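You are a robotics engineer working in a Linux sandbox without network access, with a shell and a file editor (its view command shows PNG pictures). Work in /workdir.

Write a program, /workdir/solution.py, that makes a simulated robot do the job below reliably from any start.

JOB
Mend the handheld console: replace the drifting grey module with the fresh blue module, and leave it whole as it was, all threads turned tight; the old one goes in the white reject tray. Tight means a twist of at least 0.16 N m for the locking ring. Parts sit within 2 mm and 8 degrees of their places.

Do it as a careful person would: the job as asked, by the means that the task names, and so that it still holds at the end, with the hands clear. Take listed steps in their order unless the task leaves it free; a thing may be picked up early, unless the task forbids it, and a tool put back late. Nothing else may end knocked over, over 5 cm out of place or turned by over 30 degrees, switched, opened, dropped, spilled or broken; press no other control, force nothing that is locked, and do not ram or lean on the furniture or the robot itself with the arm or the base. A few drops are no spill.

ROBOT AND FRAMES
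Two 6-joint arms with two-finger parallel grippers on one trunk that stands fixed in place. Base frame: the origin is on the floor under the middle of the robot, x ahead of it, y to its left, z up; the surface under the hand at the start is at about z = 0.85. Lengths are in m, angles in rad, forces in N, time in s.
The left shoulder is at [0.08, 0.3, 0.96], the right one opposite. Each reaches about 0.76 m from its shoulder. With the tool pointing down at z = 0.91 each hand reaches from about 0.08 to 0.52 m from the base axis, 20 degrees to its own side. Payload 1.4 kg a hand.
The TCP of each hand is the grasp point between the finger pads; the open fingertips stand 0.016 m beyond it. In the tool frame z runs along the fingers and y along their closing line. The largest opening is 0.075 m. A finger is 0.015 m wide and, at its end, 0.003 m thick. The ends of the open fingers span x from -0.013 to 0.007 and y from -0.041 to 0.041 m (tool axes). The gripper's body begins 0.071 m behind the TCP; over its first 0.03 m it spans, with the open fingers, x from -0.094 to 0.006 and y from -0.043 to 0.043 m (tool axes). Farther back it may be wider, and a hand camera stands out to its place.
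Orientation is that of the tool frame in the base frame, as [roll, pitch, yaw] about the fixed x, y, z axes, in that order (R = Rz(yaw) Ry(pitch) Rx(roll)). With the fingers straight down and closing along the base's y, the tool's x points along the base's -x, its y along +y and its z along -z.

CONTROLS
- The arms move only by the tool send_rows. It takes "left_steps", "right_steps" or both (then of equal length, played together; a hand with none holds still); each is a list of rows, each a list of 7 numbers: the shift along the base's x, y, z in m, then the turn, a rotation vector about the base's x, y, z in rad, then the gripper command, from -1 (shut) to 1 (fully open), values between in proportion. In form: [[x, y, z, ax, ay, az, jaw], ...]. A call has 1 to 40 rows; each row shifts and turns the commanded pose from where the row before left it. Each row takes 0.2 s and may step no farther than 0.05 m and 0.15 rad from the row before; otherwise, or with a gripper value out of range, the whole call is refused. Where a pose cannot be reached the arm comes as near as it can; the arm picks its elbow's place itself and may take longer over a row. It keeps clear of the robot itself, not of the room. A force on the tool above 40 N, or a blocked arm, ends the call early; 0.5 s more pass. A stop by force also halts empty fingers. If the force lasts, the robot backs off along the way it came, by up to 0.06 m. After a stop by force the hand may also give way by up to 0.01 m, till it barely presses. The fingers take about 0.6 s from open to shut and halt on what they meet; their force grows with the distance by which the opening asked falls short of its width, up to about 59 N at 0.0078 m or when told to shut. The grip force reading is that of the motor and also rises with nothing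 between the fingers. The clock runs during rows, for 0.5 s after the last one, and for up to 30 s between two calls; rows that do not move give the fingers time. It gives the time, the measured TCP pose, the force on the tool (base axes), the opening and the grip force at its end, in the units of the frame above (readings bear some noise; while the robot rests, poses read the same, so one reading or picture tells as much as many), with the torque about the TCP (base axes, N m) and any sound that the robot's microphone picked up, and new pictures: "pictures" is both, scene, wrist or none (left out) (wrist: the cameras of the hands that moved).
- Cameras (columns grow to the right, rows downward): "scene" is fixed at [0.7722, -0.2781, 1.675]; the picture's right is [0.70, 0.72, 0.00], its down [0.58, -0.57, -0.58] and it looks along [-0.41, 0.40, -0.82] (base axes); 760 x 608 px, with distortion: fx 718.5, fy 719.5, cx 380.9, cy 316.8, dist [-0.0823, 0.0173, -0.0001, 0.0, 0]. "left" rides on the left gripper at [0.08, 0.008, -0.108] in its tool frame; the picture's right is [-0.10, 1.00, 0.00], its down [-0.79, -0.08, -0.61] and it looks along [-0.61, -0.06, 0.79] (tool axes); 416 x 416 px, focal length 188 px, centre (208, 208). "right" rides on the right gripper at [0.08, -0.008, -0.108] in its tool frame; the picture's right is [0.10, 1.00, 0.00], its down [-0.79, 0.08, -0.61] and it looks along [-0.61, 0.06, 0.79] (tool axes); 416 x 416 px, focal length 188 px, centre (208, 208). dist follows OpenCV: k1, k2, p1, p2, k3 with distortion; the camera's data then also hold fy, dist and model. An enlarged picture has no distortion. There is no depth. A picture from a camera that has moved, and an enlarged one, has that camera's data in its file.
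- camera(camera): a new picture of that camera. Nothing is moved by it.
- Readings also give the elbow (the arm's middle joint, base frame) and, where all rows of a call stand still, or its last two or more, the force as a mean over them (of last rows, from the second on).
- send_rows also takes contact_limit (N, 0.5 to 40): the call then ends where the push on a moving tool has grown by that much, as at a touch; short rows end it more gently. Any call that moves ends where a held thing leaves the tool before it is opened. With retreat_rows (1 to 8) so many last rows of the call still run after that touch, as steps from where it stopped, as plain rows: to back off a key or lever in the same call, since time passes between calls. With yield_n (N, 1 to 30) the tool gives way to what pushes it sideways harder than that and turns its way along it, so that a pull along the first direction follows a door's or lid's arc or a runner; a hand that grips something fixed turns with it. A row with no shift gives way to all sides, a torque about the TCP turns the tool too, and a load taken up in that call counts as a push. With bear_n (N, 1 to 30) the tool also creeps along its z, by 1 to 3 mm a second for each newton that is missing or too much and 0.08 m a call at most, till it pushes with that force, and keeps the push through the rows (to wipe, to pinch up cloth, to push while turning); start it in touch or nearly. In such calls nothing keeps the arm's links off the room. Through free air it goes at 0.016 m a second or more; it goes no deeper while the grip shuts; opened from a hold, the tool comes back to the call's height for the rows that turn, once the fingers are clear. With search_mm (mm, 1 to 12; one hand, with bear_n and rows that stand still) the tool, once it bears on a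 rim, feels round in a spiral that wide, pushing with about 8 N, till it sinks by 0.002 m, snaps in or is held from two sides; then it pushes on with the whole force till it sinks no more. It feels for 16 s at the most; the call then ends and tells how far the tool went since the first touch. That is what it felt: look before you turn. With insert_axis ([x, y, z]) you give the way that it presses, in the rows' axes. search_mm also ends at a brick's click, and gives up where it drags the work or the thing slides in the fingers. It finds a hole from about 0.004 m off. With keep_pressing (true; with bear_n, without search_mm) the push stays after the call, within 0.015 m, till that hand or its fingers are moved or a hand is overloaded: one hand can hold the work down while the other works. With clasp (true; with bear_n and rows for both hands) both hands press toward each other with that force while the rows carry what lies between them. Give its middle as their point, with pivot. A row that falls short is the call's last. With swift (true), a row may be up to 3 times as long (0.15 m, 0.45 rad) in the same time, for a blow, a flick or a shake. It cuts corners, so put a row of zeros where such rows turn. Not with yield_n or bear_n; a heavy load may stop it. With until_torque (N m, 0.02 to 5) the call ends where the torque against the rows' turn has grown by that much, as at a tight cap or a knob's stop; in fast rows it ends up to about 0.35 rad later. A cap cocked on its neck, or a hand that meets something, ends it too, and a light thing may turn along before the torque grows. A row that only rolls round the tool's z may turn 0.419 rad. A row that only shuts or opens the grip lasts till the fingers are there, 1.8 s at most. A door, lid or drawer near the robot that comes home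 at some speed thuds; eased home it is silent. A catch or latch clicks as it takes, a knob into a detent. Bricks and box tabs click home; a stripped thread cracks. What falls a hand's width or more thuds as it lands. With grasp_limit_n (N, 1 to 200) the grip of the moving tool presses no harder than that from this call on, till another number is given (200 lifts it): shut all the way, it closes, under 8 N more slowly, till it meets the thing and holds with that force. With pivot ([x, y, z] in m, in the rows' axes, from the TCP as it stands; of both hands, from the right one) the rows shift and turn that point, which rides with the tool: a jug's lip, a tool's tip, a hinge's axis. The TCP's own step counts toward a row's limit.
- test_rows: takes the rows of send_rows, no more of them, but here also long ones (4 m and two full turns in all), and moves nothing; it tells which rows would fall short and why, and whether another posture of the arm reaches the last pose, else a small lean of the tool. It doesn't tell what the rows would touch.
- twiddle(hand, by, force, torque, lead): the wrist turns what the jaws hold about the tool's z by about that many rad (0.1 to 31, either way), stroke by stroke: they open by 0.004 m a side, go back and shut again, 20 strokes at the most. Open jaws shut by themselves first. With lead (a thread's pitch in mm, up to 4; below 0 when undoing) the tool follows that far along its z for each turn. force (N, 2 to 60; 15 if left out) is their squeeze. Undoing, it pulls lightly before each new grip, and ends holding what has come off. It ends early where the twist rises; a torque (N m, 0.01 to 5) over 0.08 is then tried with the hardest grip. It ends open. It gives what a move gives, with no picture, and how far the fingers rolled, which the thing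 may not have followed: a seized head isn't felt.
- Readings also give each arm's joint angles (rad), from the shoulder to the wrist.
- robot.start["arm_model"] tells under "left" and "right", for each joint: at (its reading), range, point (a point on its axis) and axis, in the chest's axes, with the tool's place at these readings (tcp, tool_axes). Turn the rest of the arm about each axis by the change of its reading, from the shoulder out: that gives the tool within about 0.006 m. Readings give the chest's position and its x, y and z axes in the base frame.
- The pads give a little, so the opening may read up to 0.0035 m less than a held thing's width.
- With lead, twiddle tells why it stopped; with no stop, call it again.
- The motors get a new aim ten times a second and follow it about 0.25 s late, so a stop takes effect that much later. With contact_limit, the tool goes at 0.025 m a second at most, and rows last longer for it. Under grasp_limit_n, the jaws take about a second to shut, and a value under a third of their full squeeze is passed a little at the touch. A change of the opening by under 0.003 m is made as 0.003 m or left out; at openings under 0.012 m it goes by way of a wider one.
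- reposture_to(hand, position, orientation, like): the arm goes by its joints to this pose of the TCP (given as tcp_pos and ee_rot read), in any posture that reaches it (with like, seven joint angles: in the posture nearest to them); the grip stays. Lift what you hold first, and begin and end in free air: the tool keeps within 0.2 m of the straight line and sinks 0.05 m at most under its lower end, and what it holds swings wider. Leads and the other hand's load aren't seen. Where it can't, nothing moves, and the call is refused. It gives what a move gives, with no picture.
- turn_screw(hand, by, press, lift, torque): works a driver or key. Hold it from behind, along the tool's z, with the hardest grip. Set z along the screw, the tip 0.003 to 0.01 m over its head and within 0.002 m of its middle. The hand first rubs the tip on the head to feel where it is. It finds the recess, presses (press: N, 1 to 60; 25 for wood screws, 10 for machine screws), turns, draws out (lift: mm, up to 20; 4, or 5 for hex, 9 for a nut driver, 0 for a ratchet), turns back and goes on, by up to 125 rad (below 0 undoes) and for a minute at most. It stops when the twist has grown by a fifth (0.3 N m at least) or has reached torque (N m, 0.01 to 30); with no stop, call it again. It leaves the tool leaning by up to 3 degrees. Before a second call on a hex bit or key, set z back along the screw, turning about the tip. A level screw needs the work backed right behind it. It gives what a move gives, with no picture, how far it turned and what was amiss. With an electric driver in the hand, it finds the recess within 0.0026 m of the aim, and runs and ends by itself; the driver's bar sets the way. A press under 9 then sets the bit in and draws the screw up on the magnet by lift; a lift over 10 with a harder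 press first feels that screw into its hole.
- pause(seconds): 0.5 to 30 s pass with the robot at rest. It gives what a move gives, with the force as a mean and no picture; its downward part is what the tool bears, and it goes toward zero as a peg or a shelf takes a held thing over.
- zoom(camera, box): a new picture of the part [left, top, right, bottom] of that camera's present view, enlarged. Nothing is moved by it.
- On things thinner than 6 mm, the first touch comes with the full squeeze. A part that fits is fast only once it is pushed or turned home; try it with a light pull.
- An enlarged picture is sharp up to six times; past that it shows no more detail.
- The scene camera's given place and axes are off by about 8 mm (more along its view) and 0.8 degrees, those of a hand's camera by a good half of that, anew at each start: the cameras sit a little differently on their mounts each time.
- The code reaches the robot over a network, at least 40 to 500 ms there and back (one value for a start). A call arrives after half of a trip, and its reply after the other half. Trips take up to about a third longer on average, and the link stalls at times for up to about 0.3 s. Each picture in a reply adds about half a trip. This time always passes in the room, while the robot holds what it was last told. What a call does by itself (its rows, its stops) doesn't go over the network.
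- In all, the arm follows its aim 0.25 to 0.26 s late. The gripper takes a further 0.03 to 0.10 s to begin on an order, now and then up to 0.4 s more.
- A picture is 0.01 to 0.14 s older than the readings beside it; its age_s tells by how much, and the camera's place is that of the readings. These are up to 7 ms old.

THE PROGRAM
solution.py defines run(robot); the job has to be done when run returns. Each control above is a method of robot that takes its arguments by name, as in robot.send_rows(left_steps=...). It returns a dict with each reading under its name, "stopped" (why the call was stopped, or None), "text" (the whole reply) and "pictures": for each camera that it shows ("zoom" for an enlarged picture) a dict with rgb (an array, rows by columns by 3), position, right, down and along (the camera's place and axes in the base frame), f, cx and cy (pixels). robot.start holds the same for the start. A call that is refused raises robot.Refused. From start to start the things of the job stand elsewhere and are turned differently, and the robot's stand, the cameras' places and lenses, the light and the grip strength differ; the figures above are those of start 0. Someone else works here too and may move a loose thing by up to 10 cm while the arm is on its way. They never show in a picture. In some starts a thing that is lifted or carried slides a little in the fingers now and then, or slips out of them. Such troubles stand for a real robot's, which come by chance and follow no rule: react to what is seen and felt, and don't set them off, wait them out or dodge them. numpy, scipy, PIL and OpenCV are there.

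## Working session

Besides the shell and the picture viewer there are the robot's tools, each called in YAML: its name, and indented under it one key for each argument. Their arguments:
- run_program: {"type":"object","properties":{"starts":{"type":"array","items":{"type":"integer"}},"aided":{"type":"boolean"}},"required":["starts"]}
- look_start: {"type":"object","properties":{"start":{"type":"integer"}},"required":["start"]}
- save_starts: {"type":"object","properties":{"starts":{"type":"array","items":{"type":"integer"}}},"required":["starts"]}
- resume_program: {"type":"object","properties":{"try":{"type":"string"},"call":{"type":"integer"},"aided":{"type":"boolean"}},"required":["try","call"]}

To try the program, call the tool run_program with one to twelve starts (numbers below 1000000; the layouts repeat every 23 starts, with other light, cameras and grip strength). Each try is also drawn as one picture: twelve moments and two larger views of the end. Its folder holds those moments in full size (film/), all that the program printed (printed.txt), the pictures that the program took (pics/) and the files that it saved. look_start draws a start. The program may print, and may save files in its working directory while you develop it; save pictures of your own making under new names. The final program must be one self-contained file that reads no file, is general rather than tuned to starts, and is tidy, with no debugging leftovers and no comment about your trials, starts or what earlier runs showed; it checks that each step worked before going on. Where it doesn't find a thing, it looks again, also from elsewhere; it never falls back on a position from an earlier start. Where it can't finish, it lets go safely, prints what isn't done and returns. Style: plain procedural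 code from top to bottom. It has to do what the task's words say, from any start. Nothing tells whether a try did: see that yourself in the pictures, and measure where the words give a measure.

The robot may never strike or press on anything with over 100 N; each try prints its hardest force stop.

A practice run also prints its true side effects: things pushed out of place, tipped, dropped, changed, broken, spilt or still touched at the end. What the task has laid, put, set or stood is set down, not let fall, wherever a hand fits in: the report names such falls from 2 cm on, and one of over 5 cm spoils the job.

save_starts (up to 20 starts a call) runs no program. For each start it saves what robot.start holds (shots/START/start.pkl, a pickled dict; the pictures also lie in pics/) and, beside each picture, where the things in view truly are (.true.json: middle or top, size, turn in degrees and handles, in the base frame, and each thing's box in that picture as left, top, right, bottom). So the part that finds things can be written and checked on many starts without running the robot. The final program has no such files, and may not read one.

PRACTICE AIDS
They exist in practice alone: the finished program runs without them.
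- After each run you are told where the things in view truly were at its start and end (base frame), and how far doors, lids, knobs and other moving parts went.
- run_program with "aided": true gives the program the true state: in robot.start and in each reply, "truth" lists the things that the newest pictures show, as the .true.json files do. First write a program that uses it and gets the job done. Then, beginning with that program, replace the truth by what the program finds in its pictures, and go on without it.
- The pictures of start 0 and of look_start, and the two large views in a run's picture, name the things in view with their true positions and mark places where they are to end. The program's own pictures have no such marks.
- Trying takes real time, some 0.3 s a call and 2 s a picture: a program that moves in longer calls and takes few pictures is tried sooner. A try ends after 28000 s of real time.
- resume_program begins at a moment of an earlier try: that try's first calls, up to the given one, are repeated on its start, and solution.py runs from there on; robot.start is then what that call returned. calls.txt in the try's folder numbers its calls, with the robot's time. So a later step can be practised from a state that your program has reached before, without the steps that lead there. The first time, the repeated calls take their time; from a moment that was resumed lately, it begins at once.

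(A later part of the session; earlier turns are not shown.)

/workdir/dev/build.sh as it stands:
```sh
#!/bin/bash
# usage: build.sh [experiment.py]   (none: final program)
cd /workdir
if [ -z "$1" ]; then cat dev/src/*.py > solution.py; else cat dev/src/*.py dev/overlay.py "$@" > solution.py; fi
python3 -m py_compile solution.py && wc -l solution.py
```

```bash
cd /workdir; cat dev/src/60_handle.py
```

```text
# ---------------------------------------------------------------- finding loose things

LIKENESS = {   # each part's colour, the width of a view that shows it whole, and the size of its patches of colour
    CAP: ("spot", 0.05, 0.002), COVER: ("orange", 0.14, 0.025), RING: ("gold", 0.08, 0.012),
    OLD: ("spot", 0.05, 0.002), NEW: ("blue", 0.05, 0.005),
}
ROUND = (CAP, RING)
CAP_ON_SIDE = (66, 90)   # its tilt when it lies on stem and rim, or on the rim alone
TILTS = {CAP: (25, 45, 66), COVER: (22, 42), RING: (22, 42), OLD: (25, 45, 70, 100), NEW: (25, 45, 70, 100)}
GRID = 0.002
CONSOLE_MIDDLE = frame([-0.012, -0.091, 0])
BESIDE = {CAP: (0.02, 0.3), COVER: (0, 0.41), RING: (-0.06, 0.31)}   # from the console's middle
ROOM = {CAP: (0.06, 0.08), COVER: (0.124, 0.1), RING: (0.07, 0.09), OLD: (0.06, 0.08), NEW: (0.06, 0.08)}


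def seat(name):
    return places["console"] @ SEATS[name]


def middle(name, pose):
    return apply(pose, np.array(GRIPS[name][0]) * MM * [1, 1, 0.7])


def centred(name, pose):
    """The pose of a part whose middle is over this pose."""
    return pose @ frame(-middle(name, np.eye(4)) * [1, 1, 0])


def lowest(name, pose):
    return min(piece["points"][:, 2].min() for piece in placed(pose, SHAPES[name]))


def tipped(pose):
    return tilt_of(pose) > 10 * DEG


def resting(name, pose):
    """Whether a part stands on the table or in a tray, or is the cap lying there on its side."""
    lies = name == CAP and any(abs(tilt_of(pose) / DEG - tilt) < 4 for tilt in CAP_ON_SIDE)
    return (lies or not tipped(pose)) and lowest(name, pose) < TABLE + 0.009


def known_solids(but):
    """The console and the loose parts whose places are known."""
    loose = set(places) & set(SHAPES) - seated - lost - {but}
    return (placed(places["console"], BODY + console_shape())
            + [piece for name in sorted(loose) for piece in placed(places[name], SHAPES[name])])


def match(arm, name, guesses, span, others=()):
    """Look closely for a part at these rough poses. Gives the best pose and the share of outline that matches."""
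    picture = close_up(arm, middle(name, guesses[0]), LIKENESS[name][1] + span)
    firm = all(resting(name, guess) for guess in guesses)
    spread = [0.005, 0.005, 0.002, 0.02, 0.02, 0.1] if firm else [0.005] * 3 + [0.2] * 3
    others = [*fingers(arm), *others]
    pose, quality = recognise(picture, SHAPES[name], guesses, spread, others, span)
    if name == OLD and fit(picture, SHAPES[NEW], pose, spread, others)[1] > quality - 0.1:   # same shape, but blue
        quality = 0.0
    return pose, quality


def note_place(name, pose):
    places[name] = pose if tipped(pose) else upright(pose)
    lost.discard(name)
    fallen.discard(name)
    if tipped(pose) or not resting(name, pose):
        fallen.add(name)


def locate(arm, name):
    """Check that a loose part is about where it should be, and correct its place."""
    others = known_solids(name)
    pose, quality = match(arm, name, [places[name]], 0.015, others)
    if quality < 0.8:
        rival, score = match(arm, name, resting_poses(name, middle(name, places[name])), 0.02, others)
        if score > max(quality + 0.15, 0.8):
            note_place(name, rival)
            raise Trouble(f"the {name} did not lie as expected")
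    if quality < 0.6:
        lost.add(name)
        raise Trouble(f"the {name} was not where it should be")
    note_place(name, pose)


def table_map(arm, picture):
    """A grid of points on the table beside the console, and which of them are seen to be bare."""
    xs, ys = np.meshgrid(np.arange(-0.13, 0.13, GRID), np.arange(-0.25, 0.5, GRID), indexing="ij")
    points = apply(upright(places["console"] @ CONSOLE_MIDDLE, TABLE), np.stack([xs, ys, 0 * xs], -1))
    pixels = project(picture, points).astype(np.float32) - 0.5
    seen = ((pixels > 2) & (pixels < [picture["smooth"].shape[1] - 2, project(picture, pads(arm))[1] - 8])).all(2)
    seen &= (np.abs(xs) > 0.052) | (np.abs(ys) > 0.12)
    for name in set(places) & set(SHAPES) - seated - lost:
        seen &= norm(points - places[name][:3, 3], axis=2) > min(LIKENESS[name][1] / 3, 0.025)
    if not seen.any():
        raise Trouble("no bare table was seen")
    top = np.log(cv2.GaussianBlur(cv2.remap(picture["smooth"], pixels, None, cv2.INTER_LINEAR), (0, 0), 1) + 20)
    change = top - np.median(top[seen], axis=0)
    light = change.mean(2)
    return points, seen & (np.abs(light) < 0.55) & (norm(change - light[..., None], axis=2) < 0.15)


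def bare_spots(arm, name):
    """Poses on the table at which this hand can lay a part, the best first. Modules go before the console, midway
    between the arms, and the other parts beside it."""
    centre = places["console"] @ CONSOLE_MIDDLE
    wishes = [apply(centre, [*BESIDE[name], 0])] if name in BESIDE else []
    for wish in wishes + [apply(centre, [-0.09, 0, 0]) * [1, 0, 1], apply(centre, [-0.05, 0.25, 0])]:
        points, bare = table_map(arm, survey(arm, wish))
        sizes = [tuple(int((side + extra) / GRID) | 1 for side in ROOM[name][::-1]) for extra in (0, 0.05)]
        near, far = (cv2.boxFilter(np.float32(bare), -1, size, borderType=cv2.BORDER_CONSTANT)[::5, ::5]
                     for size in sizes)
        points, far = points[::5, ::5][near > 0.985], far[near > 0.985]
        poses = [centred(name, frame(point, centre[:3, :3]))
                 for point in points[np.argsort(norm((points - wish)[:, :2], axis=1) - 0.15 * far)]]
        poses = [pose for pose in poses[:150] if any(can_hold(arm, hold, [pose], 1.0) for hold in holds(name)[:2])]
        if poses:
            return poses
    raise Trouble(f"no room was found for the {name}")


def hints(picture, name, last):
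    """Spots where the picture shows something of a part's colour that is not known to be something else. Those that
    are clear and near its last place come first."""
    colour, _, blur = LIKENESS[name]
    xs, ys = np.meshgrid(np.arange(0.22, 0.64, GRID), np.arange(-0.55, 0.66, GRID))
    points = np.stack([xs, ys, 0 * xs + TABLE + 0.01], -1)
    pixels = project(picture, points).astype(np.float32) - 0.5
    likeness = cv2.remap(colour_map(picture, colour), pixels, None, cv2.INTER_LINEAR)
    likeness = cv2.GaussianBlur(likeness, (0, 0), blur / GRID)
    peaks = (likeness >= cv2.dilate(likeness, np.ones((15, 15)))) & (likeness > 0.15) & (xs < 0.62)
    peaks[peaks] = first_hit(picture, pixels[peaks], [] if name in fallen else known_solids(name))[0] < 0
    return points[peaks][np.argsort(norm(points[peaks] - last, axis=1) - 0.4 * np.minimum(likeness[peaks], 0.4))]


def resting_poses(name, spot):
    """The poses in which a part may rest on the table at this spot."""
    ways = range(0, 360, 12)
    angles = [*product([0] if name in ROUND else ways, [0]), *product(ways, CAP_ON_SIDE if name == CAP else [])]
    poses = [frame(spot, euler(way, tilt)) @ frame(-middle(name, np.eye(4))) for way, tilt in angles]
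    return [above(pose, TABLE - lowest(name, pose)) for pose in poses]


def leaning_poses(name, spot, picture):
    """The poses of a part seen at this spot that may lean on something or lie on it."""
    turns = [euler(way, tilt, spin) for tilt in (0, *TILTS[name]) for way in range(0, 360, 12)
             for spin in ([0] if name in ROUND or tilt == 0 else range(0, 360, 90))]
    return [frame(on_level(picture, project(picture, spot), TABLE + z), turn) @ frame(-middle(name, np.eye(4)))
            for z in (0.011, 0.027, 0.043) for turn in turns]


def sightings(name):
    """Close looks at what might be a part, first where it was last seen and then all over the table. Unlikely
    places and poses count for less."""
    last = middle(name, places.get(name, places["console"]))
    for arm, picture in surveys([last] if name in places else hints(overview(), name, last)[:2]):
        if name in fallen and norm(last - seat(name)[:3, 3]) < 0.06:
            yield match(arm, name, [seat(name)], 0.01)
        found = hints(picture, name, last)[:6]
        near = (norm((found - last)[:, :2], axis=1) < 0.15) | (name not in places)
        for spot, likely in zip(found, near):
            pose, quality = match(arm, name, resting_poses(name, spot), 0.025)
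            yield pose, quality - (0 if likely else 0.2)
        for spot in [*found[near][:4], last] if name in fallen else []:
            pose, quality = match(arm, name, leaning_poses(name, spot, picture), 0.025)
            yield pose, quality - 0.1


def search(name):
    """Find a loose part: take the first clear sighting, or else the best of them all."""
    best, bar = None, 0.6
    for pose, quality in sightings(name):
        if quality > bar:
            best, bar = pose, quality
        if quality > 0.8:
            break
    if best is None:
        fallen.add(name)
        raise Trouble(f"the {name} was not found")
    note_place(name, best)
    step = gap(seat(name), places[name])
    if norm(step[:3]) < 0.008 and not tipped(best) and (name in ROUND or abs(step[5]) < 0.1):
        seated.add(name)


def trays_in(picture):
    """The whiteness and the middle of each bright patch that has the shape of a tray."""
    red, _, blue = np.moveaxis(picture["smooth"], 2, 0)
    for mask in (np.minimum(red, blue) > level for level in (125, 160, 195, 230)):
        for spot, sides, outline in patches(picture, mask, TABLE + 0.005):
            if 0.083 < sides[0] < 0.105 and 0.093 < sides[1] < 0.118:
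                inside = cv2.fillConvexPoly(np.zeros(mask.shape, np.uint8), outline, 1) > 0
                area = cv2.contourArea(np.float32([on_level(picture, pixel, spot[2])[:2] for pixel in outline]))
                if inside.sum() > 1500 and mask[inside].mean() > 0.75 and area > 0.85 * sides.prod():
                    yield np.median(blue[inside] / (red[inside] + 1)), spot


def find_tray():
    """Find the reject tray: the first that is clearly white or where it was before, or else the whitest of all."""
    last = places.get("tray", places["console"] @ frame([0, -0.29, 0]))[:3, 3]
    trays = [(0.8, None)]
    for point in [last, last - [0.06, 0, 0], last + [0.06, 0, 0], *(p for p in LOOKOUTS if p[1] < 0.1)]:
        trays += [(whiteness + 0.1 * (norm(spot - last) < 0.04), spot)
                  for whiteness, spot in trays_in(survey(arms["right"], point))]
        whiteness, spot = max(trays, key=lambda tray: tray[0])
        if whiteness > 0.92:
            break
    if spot is None:
        raise Trouble("the reject tray was not found")
    places["tray"] = frame([*spot[:2], TABLE + 0.004])


# ---------------------------------------------------------------- picking up and setting down

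HOVER = 0.04
CARRY = TABLE + 0.044
GRIPS = {   # where the pads go on each part (mm), the least and the most that it reads across (mm), the squeeze (N)
    CAP: ((0, 0, 15.5), 6, 21, 20),
    COVER: ((-12, 0, 14), 50, 56, 200),
    RING: ((0, 0, 13), 39, 47, 200),
    OLD: ((0, 0, 15), 12, 24, 200),
    NEW: ((0, 0, 15), 12, 24, 200),
}
YAWS = {name: (0, 180) if name == COVER else (0, 180, 90, -90) for name in SHAPES}   # the sides it can be held by
TURNS = (0, -30, 30, -60, 60, -85, 85)


def holds(name, yaws=(0,), leans=(14, 20, 26)):
    """The tool's poses in a part's axes at which it can be held, the most upright first."""
    return [hand_at((np.array(GRIPS[name][0]) + [along, 0, 0]) * MM, hand_turn(yaw * DEG, lean * DEG))
            for along in ((0, -25, 25) if name == COVER and len(yaws) > 1 else (0,))
            for lean in leans for yaw in yaws]


def hover(pose):
    """The tool's pose from which the open fingers go down to this one."""
    way = UP - pose[2, 1] * pose[:3, 1]
    return shifted(pose, HOVER * way / norm(way))


def can_hold(arm, hold, poses, bend, margin=0.045):
    return (all(apply(pose @ hold, HAND)[:, 2].min() > TABLE + 0.033 for pose in poses)
            and all(joints_for(arm, hand, margin, bend) is not None
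                    for pose in poses for hand in (pose @ hold, hover(pose @ hold))))


def choose(options, what):
    for option in options:
        return option
    raise Trouble(f"no way was found to {what}")


def clearance(name):
    return GRIPS[name][2] * MM + 0.017


def fingertips(pose, opening):
    one = FINGERTIP + [0, opening / 2, 0]
    return apply(pose, one), apply(pose, one * [1, -1, 1])


def opening_at(name, pose, floor=TABLE):
    """The widest opening, or 0 for none, at which the fingers fit down round a loose part with the tool at pose."""
    others = known_solids(name) + snags
    for opening in clearance(name) - np.array([0, 0.006, 0.011]):
        tips = np.vstack(fingertips(pose, opening))
        gaps = [(tips @ piece["planes"][:, :3].T + piece["planes"][:, 3]).max(1).min() for piece in others]
        if min(gaps) > 0.003 and tips[:, 2].min() > floor:
            return opening
    return 0


def gripping(arm, name):
    return GRIPS[name][1] * MM < arm["width"] < GRIPS[name][2] * MM


def see_in_hand(arm):
    """Measure how the part lies between the fingers."""
    name, guess = arm["holds"], carried(arm)
    if not gripping(arm, name):
        raise Trouble(f"the {name} is not in the fingers")
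    shape = SHAPES[name]
    if name == CAP:   # rubber, so the grip squashes it
        shape = [hull("dark", piece["points"] / MM * [1, min(1, arm["width"] / 0.018), 1]) for piece in shape]
    picture = close_up(arm, middle(name, guess), LIKENESS[name][1])
    spread = [0.002] * 3 + [0.05] * 3
    pose, quality = fit(picture, shape, guess, spread, fingers(arm))
    if quality < 0.65 and not (name == CAP and name in fallen):   # a fallen cap is seen end on, and shows no tilt
        across, centre = tool(arm)[:3, 1], middle(name, guess)
        guesses = [frame(centre + UP * z, across * tip * DEG) @ shifted(guess, -centre)
                   for z in (0, -0.005) for tip in range(-24, 25, 8)]
        pose, quality = max((pose, quality), recognise(picture, shape, guesses, spread, fingers(arm), 0.008),
                            key=lambda result: result[1])
    if quality > 0.5:
        arm["load"] = inv(tool(arm)) @ pose
    return quality > 0.5


def lower(arm, pose, opening):
    """Bring the open fingers down to a pose, and correct them while they are off it and touch nothing."""
    move(arm, pose, pace=0.008, opening=opening)
    for _ in range(3):
        if norm(gap(pose, tool(arm))[:3]) > 0.0027 and arm["push"] < 4.5:
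            move(arm, pose, pace=0.002)


def take_hold(arm, name, hold, opening):
    """Lower the open fingers round a part and shut them."""
    pose = places[name] @ hold
    lower(arm, pose, opening)
    if gap(pose, tool(arm))[2] > 0.0045:
        if name not in seated:
            snags.extend(hull("mask", tips / MM + np.eye(3)[np.arange(9) % 3]) for tips in fingertips(pose, opening))
        raise Trouble(f"the fingers met something beside the {name}")
    arm["holds"], arm["load"] = name, inv(hold)
    set_fingers(arm, 0, grasp_limit_n=GRIPS[name][3])
    if not gripping(arm, name):
        raise Trouble(f"the fingers did not shut on the {name}")
    snags.clear()


def let_go(arm, opening=WIDEST):
    """Open the fingers where they are and take them up."""
    arm["holds"] = None
    set_fingers(arm, opening)
    if pads(arm)[2] < CLEAR - 0.02:
        steer(arm, [raised(arm, arm["joints"], 0.03)], 0.008)
        settle(arm)


def pick_up(arm, name, hold):
    make_room(arm, places[name][:3, 3])
    travel(arm, hover(places[name] @ hold), opening=WIDEST)
    locate(arm, name)
    opening = opening_at(name, places[name] @ hold) or clearance(name) - 0.011
    set_fingers(arm, opening)
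    take_hold(arm, name, hold, opening)
    if name not in fallen:
        spots[name] = [places[name], *spots.get(name, [])]
    move(arm, above(tool(arm), 0.015), pace=0.008)
    see_in_hand(arm)


def carry(arm, pose):
    """Take the held part to a pose, low above whatever stands on the table."""
    if norm(pose[:2, 3] - places["console"][:2, 3]) > 0.02:
        make_room(arm, pose[:3, 3])
    goal, step = reach(arm, pose @ inv(arm["load"])), gap(carried(arm), pose)
    stops = [raised(arm, joints, CARRY - lowest(arm["holds"], at))
             for joints, at in ((arm["joints"], carried(arm)), (goal, pose))]
    steer(arm, (stops if norm(step[:2]) > 0.01 or norm(step[3:]) > 0.2 else []) + [goal], 0.025)
    settle(arm)


def set_down(arm, pose):
    name = arm["holds"]
    carry(arm, above(pose, 0.012))
    see_in_hand(arm)
    lead(arm, above(pose, 0.006) @ inv(arm["load"]), above(pose, -0.004) @ inv(arm["load"]))
    if carried(arm)[2, 3] > pose[2, 3] + 0.007:
        raise Trouble(f"something was in the way of the {name}")
    places[name] = carried(arm)
    if tilt_of(pose) < 40 * DEG:
        places[name] = upright(carried(arm), lowest(name, pose))
        fallen.discard(name)
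    let_go(arm, opening_at(name, tool(arm)) or clearance(name) - 0.011)
    try:
        locate(arm, name)
    except Trouble:
        fallen.add(name)
        raise


def lay_aside(arm):
    """Set the held part down on the best spot in reach, or else just below the hand. If that spot is taken, the
    next try uses another."""
    name, options = arm["holds"], spots.get(arm["holds"], [])
    poses = (spot @ frame(turn=UP * turn * DEG) for spot in options[:40] for turn in range(0, 360, 45))
    best = next((pose for pose in poses if can_hold(arm, inv(arm["load"]), [pose], 0.55)),
                above(carried(arm), TABLE - lowest(name, carried(arm))))
    options.sort(key=lambda spot: norm(spot[:2, 3] - best[:2, 3]) < 0.05)
    set_down(arm, best)


def hold_for(arm, name, start, goal, yaws=(0,), bends=(1.0, 0.55)):
    """The hold in which this hand can take a loose part from one pose to another, or None."""
    return next((hold for bend in bends for hold in holds(name, yaws)
                 if opening_at(name, start @ hold) and can_hold(arm, hold, [start, goal], bend)), None)


def ways_to_turn(name, taker, goal, sites):
    """The hand, hold and new pose by which a part can be laid so that the taker can bring it to the goal."""
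    for site in sites:
        for turn in TURNS:
            pose = frame(site[:3, 3], UP * (yaw_of(goal) + turn * DEG))
            if hold_for(taker, name, pose, goal) is not None:
                for arm in (taker, other(taker)):
                    hold = hold_for(arm, name, places[name], pose, YAWS[name])
                    if hold is not None and opening_at(name, pose @ hold):
                        yield arm, hold, pose


def ways_to_tilt(name, start, sites, tilts, rise):
    """The hand, hold and new pose by which a part that has tipped over can be laid at one of these tilts. The
    fingers take it higher than usual by rise."""
    own = euler(np.arctan2(start[1, 2], start[0, 2]) / DEG, tilt_of(start) / DEG).T @ start[:3, :3]
    leans = sorted(range(-180, 180, 5), key=lambda lean: abs(lean - 14))
    options = [(arm, shifted(hold, start[2, :3] * rise)) for arm in arms.values()
               for hold in holds(name, YAWS[name], leans)]
    options = [(arm, hold) for arm, hold in options
               if can_hold(arm, hold, [start], 0.55, 0.1) and opening_at(name, start @ hold, lowest(name, start))]
    for tilt, site, way in product(tilts, sites, (90, -90, 45, -45, 135, -135, 0, 180)):
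        pose = frame(site[:3, 3], euler(way, tilt) @ own)
        pose = above(pose, TABLE - lowest(name, pose))
        for arm, hold in options:
            if can_hold(arm, hold, [pose], 0.55, 0.1) and opening_at(name, pose @ hold):
                yield arm, hold, pose
                break


def ways_to_right(name, sites):
    """The ways to stand a part up, and then those to lay it so that it can be stood up from there."""
    start = places[name]
    steady, between = ([0], CAP_ON_SIDE[:1]) if name == CAP else ([0, 12, 24, 36], [tilt_of(start) / DEG])
    for rise in (0, 0.003, 0.006):
        yield from ways_to_tilt(name, start, sites, steady, rise)
        for way in ways_to_tilt(name, start, sites, between if tilt_of(start) > 1 else [], rise):
            if any(ways_to_tilt(name, way[2], sites, steady, rise)):
                yield way


def move_over(name, taker, goal):
    """Turn a part where it lies, or else lay it on a bare spot."""
    way = next(ways_to_turn(name, taker, goal, [] if name in fallen else [places[name]]), None)
    if way is None:
        spots[name] = bare_spots(taker, name)
        way = next(ways_to_right(name, spots[name][:21:7]) if tipped(places[name])
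                   else ways_to_turn(name, taker, goal, spots[name][::7]), None)
    if way is None:
        snags.clear()
        lost.add(name)
        raise Trouble(f"no way was found to move the {name}")
    pick_up(way[0], name, way[1])
    set_down(way[0], way[2])


def fetch(arm, name, goal):
    """Get a loose part into this hand, in a hold in which it can be brought to the goal."""
    if arm["holds"] and joints_for(arm, above(goal, 0.03) @ inv(arm["load"]), 0.03, 0.3) is not None:
        return
    for hand in arms.values():
        if hand["holds"]:
            lay_aside(hand)
    for _ in range(4):
        if name in lost:
            search(name)
        if name in seated:
            raise Trouble(f"the {name} has fallen into its place")
        poses = [places[name]]
        if name in ROUND:
            poses = [frame(places[name][:3, 3], UP * (yaw_of(goal) + turn * DEG)) for turn in TURNS]
        for bend in () if tipped(places[name]) else (1.0, 0.55):
            for pose in poses:
                hold = hold_for(arm, name, pose, goal, bends=[bend])
                if hold is not None:
                    places[name] = pose
                    return pick_up(arm, name, hold)
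        move_over(name, arm, goal)
    raise Trouble(f"the {name} could not be taken")
```

```bash
cd /workdir; cat dev/full.py; dev/build.sh dev/full.py; cat dev/chk.sh
```

```text
1808 solution.py
#!/bin/bash
# chk.sh RUNPREFIX : last known truth and the twist for each start
for r in /workdir/runs/$1_start*; do
  echo -n "$(basename $r): snaps $(grep -c snap $r/log.txt) | "
  grep "END" $r/log.txt | tr ';' '\n' | grep -E "blue|locking|grip cover|console thumb|grey" | sed -E 's/.*END//; s/ *(fresh|drifting|console|locking|grip|thumb|module) *//g; s/ y[-0-9.]+//; s/\(old\)/*/' | tr '\n' ' '
  awk '/STEP 8/,/STEP 9/' $r/log.txt | grep swing | awk '{a[NR]=$6} END {printf "| n %d tw %s %s %s\n", NR, a[NR-2], a[NR-1], a[NR]}'
done
```

```bash
cd /workdir; cat dev/src/70_parts.py dev/src/80_run.py
```

```text
# ---------------------------------------------------------------- taking the console apart

STROKE = (-55 * DEG, 35 * DEG)


def reach_for(arm, name):
    """Shut the fingers on a part that sits on the console."""
    hold = choose((hold for bend in (1.0, 0.55) for hold in holds(name) if can_hold(arm, hold, [seat(name)], bend)),
                  f"reach the {name}")
    travel(arm, hover(seat(name) @ hold), opening=WIDEST)
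    look_at_console(arm)
    places[name] = seat(name)
    take_hold(arm, name, hold, clearance(name))


def pull(arm, name, lifts):
    """Pull upward, harder each time. Tells whether the part has come away."""
    start, height = arm["aim"], tool(arm)[2, 3]
    for lift in lifts:
        play(arm, line(arm, arm["aim"], raised(arm, start, lift), 0.004))
        if tool(arm)[2, 3] - height > 0.45 * lift:
            seated.discard(name)
            return True
    play(arm, ramp(arm["aim"], start, 4))
    return False


def about_socket(arm, angle):
    return places["console"] @ frame(turn=UP * angle) @ inv(arm["load"])


def swing(arm, first, last, pace, rise=0.0):
    """Turn the hand about the socket's axis, from one angle to another."""
    angles = np.linspace(first, last, int(abs(last - first) / pace) + 2)
    path = [reach(arm, above(about_socket(arm, angle), rise)) for angle in angles]
    play(arm, [within_range(arm, b + FRICTION * np.tanh((b - a) / (0.02 * pace))) for a, b in zip(path, path[1:])])


def new_grip(arm, first, last):
    """Let go of the ring, turn back above the console's edges and take hold again."""
    set_fingers(arm, clearance(RING))
    lead(arm, above(about_socket(arm, first), 0.01))
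    swing(arm, first, last, 0.12, 0.01)
    lower(arm, about_socket(arm, last), clearance(RING))
    set_fingers(arm, 0)
    if not gripping(arm, RING):
        raise Trouble("the fingers did not shut on the locking ring")


def unscrew(arm):
    for stroke in range(12):
        new_grip(arm, STROKE[1] if stroke else 0, STROKE[0])
        swing(arm, *STROKE, 0.12 if stroke else 0.06)
        if stroke > 2 and pull(arm, RING, [0.018]):
            return True
    return False


def take_off(name):
    """Take a part off the console and lay it on the table."""
    left = arms["left"]
    if name not in spots:
        spots[name] = bare_spots(left, name)
    if name in lost:
        search(name)
    if name in seated:
        hold_console(23)
        reach_for(left, name)
        if not (unscrew(left) if name == RING else pull(left, name, (0.03, 0.042, 0.054, 0.066, 0.08))):
            raise Trouble(f"the {name} did not come off")
    elif name in fallen:
        fetch(left, name, spots[name][0])
    if left["holds"]:
        lay_aside(left)


def in_reject_tray():
    """Look whether the grey module lies in the reject tray."""
    def within():
        return not (OLD in lost or right["holds"]) and norm(places[OLD][:2, 3] - places["tray"][:2, 3]) < 0.03

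    right = arms["right"]
    find_tray()
    if within():
        locate(right, OLD)
    return within()


def reject_old_module():
    right = arms["right"]
    if not in_reject_tray():
        fetch(right, OLD, places["tray"])
        set_down(right, places["tray"])
        if not in_reject_tray():
            raise Trouble("the grey module is not in the reject tray")


# ---------------------------------------------------------------- putting it together

ENTRIES = {   # the edge that leads (mm), the tilt about x and y (degrees), and how far off it is first set down (mm)
    NEW: ((-10.5, 11), (-5.5, -5.5), (3, -3)),
    RING: ((-19.5, 0), (0, -5), (-1.5, 0)),
    COVER: ((-62, 27), (-3, -2), (-2, 2)),
}
ENTERED = {NEW: 3.8 * MM, RING: 3.4 * MM, COVER: 1.8 * MM, CAP: 3.8 * MM}   # no higher than this above the seat
PUSHES = {NEW: (25, 30, 34), COVER: (25, 30, 34), CAP: (13, 18, 23)}

twists = []   # the twist after each step by which the ring has been turned since it was put on


def over_seat(arm, offset):
    """The tool's pose with the held part so far from its seat."""
    return seat(arm["holds"]) @ frame(np.array(offset) * MM) @ inv(arm["load"])


def height_over_seat(arm):
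    return (inv(seat(arm["holds"])) @ carried(arm))[2, 3]


def slide_in(arm):
    """Set the part down tilted and a little off, slide its low edge against its stop, and lay it flat."""
    toe, tilt, start = (np.r_[values, 0] for values in ENTRIES[arm["holds"]])
    way = apply(places["console"], -start / norm(start)) - places["console"][:3, 3]

    def pose(offset, share):
        return (places["console"] @ frame((toe + offset) * MM, tilt * share * DEG) @ frame(-toe * MM)
                @ inv(arm["load"]))

    move(arm, pose(start + 10 * UP, 1), pace=0.008)
    work(arm, [(pose(start + 2.5 * UP, 1), 0 * UP, 6), (pose(start + 2.5 * UP, 1), -3.5 * UP, 3),
               (pose(2.5 * UP, 1), 3.6 * way - 3.5 * UP, 8), (pose(1.5 * UP, 0), 2.2 * way - 4.5 * UP, 7),
               (pose(1.5 * UP, 0), -2 * UP, 3)])


def feel_for_stick(arm):
    """Lower the cap onto the stick, and circle lightly on its tip until it drops."""
    move(arm, over_seat(arm, 10 * UP), pace=0.008)
    work(arm, [(over_seat(arm, 2.4 * UP), 0 * UP, 7), (over_seat(arm, 2.4 * UP), -UP, 2)])
    for radius in (1.5, 3, 4.5):
        if height_over_seat(arm) > ENTERED[CAP]:
            work(arm, [(over_seat(arm, [x, y, 2.4]), -UP, 1) for x, y in [*circle(radius, count=12), (0, 0)]])
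    work(arm, [(over_seat(arm, UP), -2 * UP, 3)])


def push_home(arm):
    """Push straight down, harder each time. Tells whether the part snapped in, or else withstands a light pull."""
    for force in PUSHES[arm["holds"]]:
        work(arm, [(over_seat(arm, [0, 0, 0]), -force * UP, 8)])
        if arm["snapped"] or arm["push"] > 31:
            break
    work(arm, [(over_seat(arm, [0, 0, 0]), 0 * UP, 10)])
    return arm["snapped"] or not pull(arm, arm["holds"], [0.03])


def put_on(name):
    """Fetch a part and fix it in its place on the console."""
    left = arms["left"]
    if name in seated:
        take_off(name)
    fetch(left, name, seat(name))
    for attempt in range(6):
        carry(left, above(seat(name), 0.016 if name == CAP else 0.03))
        hold_console()
        see_in_hand(left)
        look_at_console(left)
        left["snapped"] = False
        if name == CAP:
            feel_for_stick(left)
        else:
            slide_in(left)
        entered = left["snapped"] or height_over_seat(left) < ENTERED[name] + 0.25 * MM * attempt
        if entered and (name == RING or push_home(left)):
            break
    else:
        lay_aside(left)
        raise Trouble(f"the {name} did not go into its place")
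    places[name] = seat(name)
    seated.add(name)
    persist(let_go, left, clearance(name))


def screw_down(arm):
    """Turn the ring in steps that get shorter as the twist grows. Tells whether it has grown well beyond the
    wrist's friction."""
    for stroke in range(11):
        new_grip(arm, STROKE[0] if stroke else 0, STROKE[1])
        angle = STROKE[1]
        while angle > STROKE[0]:
            growth = max(twists[-2:]) - np.median(twists) if twists else 0
            first, angle = angle, max(angle - np.interp(growth, [0.07, 0.1, 0.22], [8.2, 3.5, 1.3]) * DEG, STROKE[0])
            swing(arm, first, angle, 0.05)
            twists.append(arm["twist"])
            if np.mean(twists[-2:]) - min(np.median(twists), 0.14) > 0.26:
                return True
    return False


def tighten():
    left = arms["left"]
    if RING not in seated:
        twists.clear()
        put_on(RING)
    hold_console()
    reach_for(left, RING)
    tight = screw_down(left)
    persist(let_go, left, clearance(RING))
    if not tight or len(twists) < 33:   # tight so soon means cocked on the thread
        take_off(RING)
        raise Trouble("the locking ring did not run down its thread")


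# ---------------------------------------------------------------- the job

def recover(arm):
    """After a step has gone wrong: keep a loose part that is still in the fingers, else open them and draw back."""
    name = arm["holds"]
    if name:
        set_fingers(arm, 0)
        if not gripping(arm, name):
            places[name] = carried(arm)
            seated.discard(name)
            lost.add(name)
            fallen.add(name)
        elif name not in seated or height_over_seat(arm) > 0.012:
            return seated.discard(name)
    if not arm["presses"]:
        let_go(arm, max(arm["opening"], arm["width"] + 0.015))
        rest(arm)


def persist(step, *arguments):
    """Do a step, trying again where it goes wrong."""
    for attempt in range(TRIES):
        try:
            for arm in list(arms.values())[::(-1) ** (attempt + 1)] if attempt else ():
                recover(arm)
            return step(*arguments)
        except Exception:
            if attempt == TRIES - 1:
                raise


TRIES = 10
STEPS = [("find the console", find_console),
         *((f"take off the {name}", take_off, name) for name in (CAP, COVER, RING, OLD)),
         ("put the grey module in the reject tray", reject_old_module),
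         *((f"put on the {name}", put_on, name) for name in (NEW, RING)),
         ("tighten the locking ring", tighten),
         *((f"put on the {name}", put_on, name) for name in (COVER, CAP)),
         ("see that the grey module is still in the reject tray", reject_old_module)]


def withdraw(arm):
    """Lay down what the hand still holds, and take the hand out of the way."""
    recover(arm)
    if arm["holds"]:
        lay_aside(arm)
    rest(arm)


def run(robot):
    arms.update(left=new_arm(robot, "left"), right=new_arm(robot, "right"))
    seated.update((CAP, COVER, RING, OLD))
    lost.add(NEW)
    for number, (_, *step) in enumerate(STEPS):
        try:
            persist(*step)
        except Exception as trouble:
            print(f"Stopped because {trouble}. Not done:", "; ".join(words for words, *_ in STEPS[number:]))
            break
    for arm in arms.values():
        try:
            persist(withdraw, arm)
        except Exception as trouble:
            print(f"The {arm['name']} hand is not clear, because {trouble}.")
```

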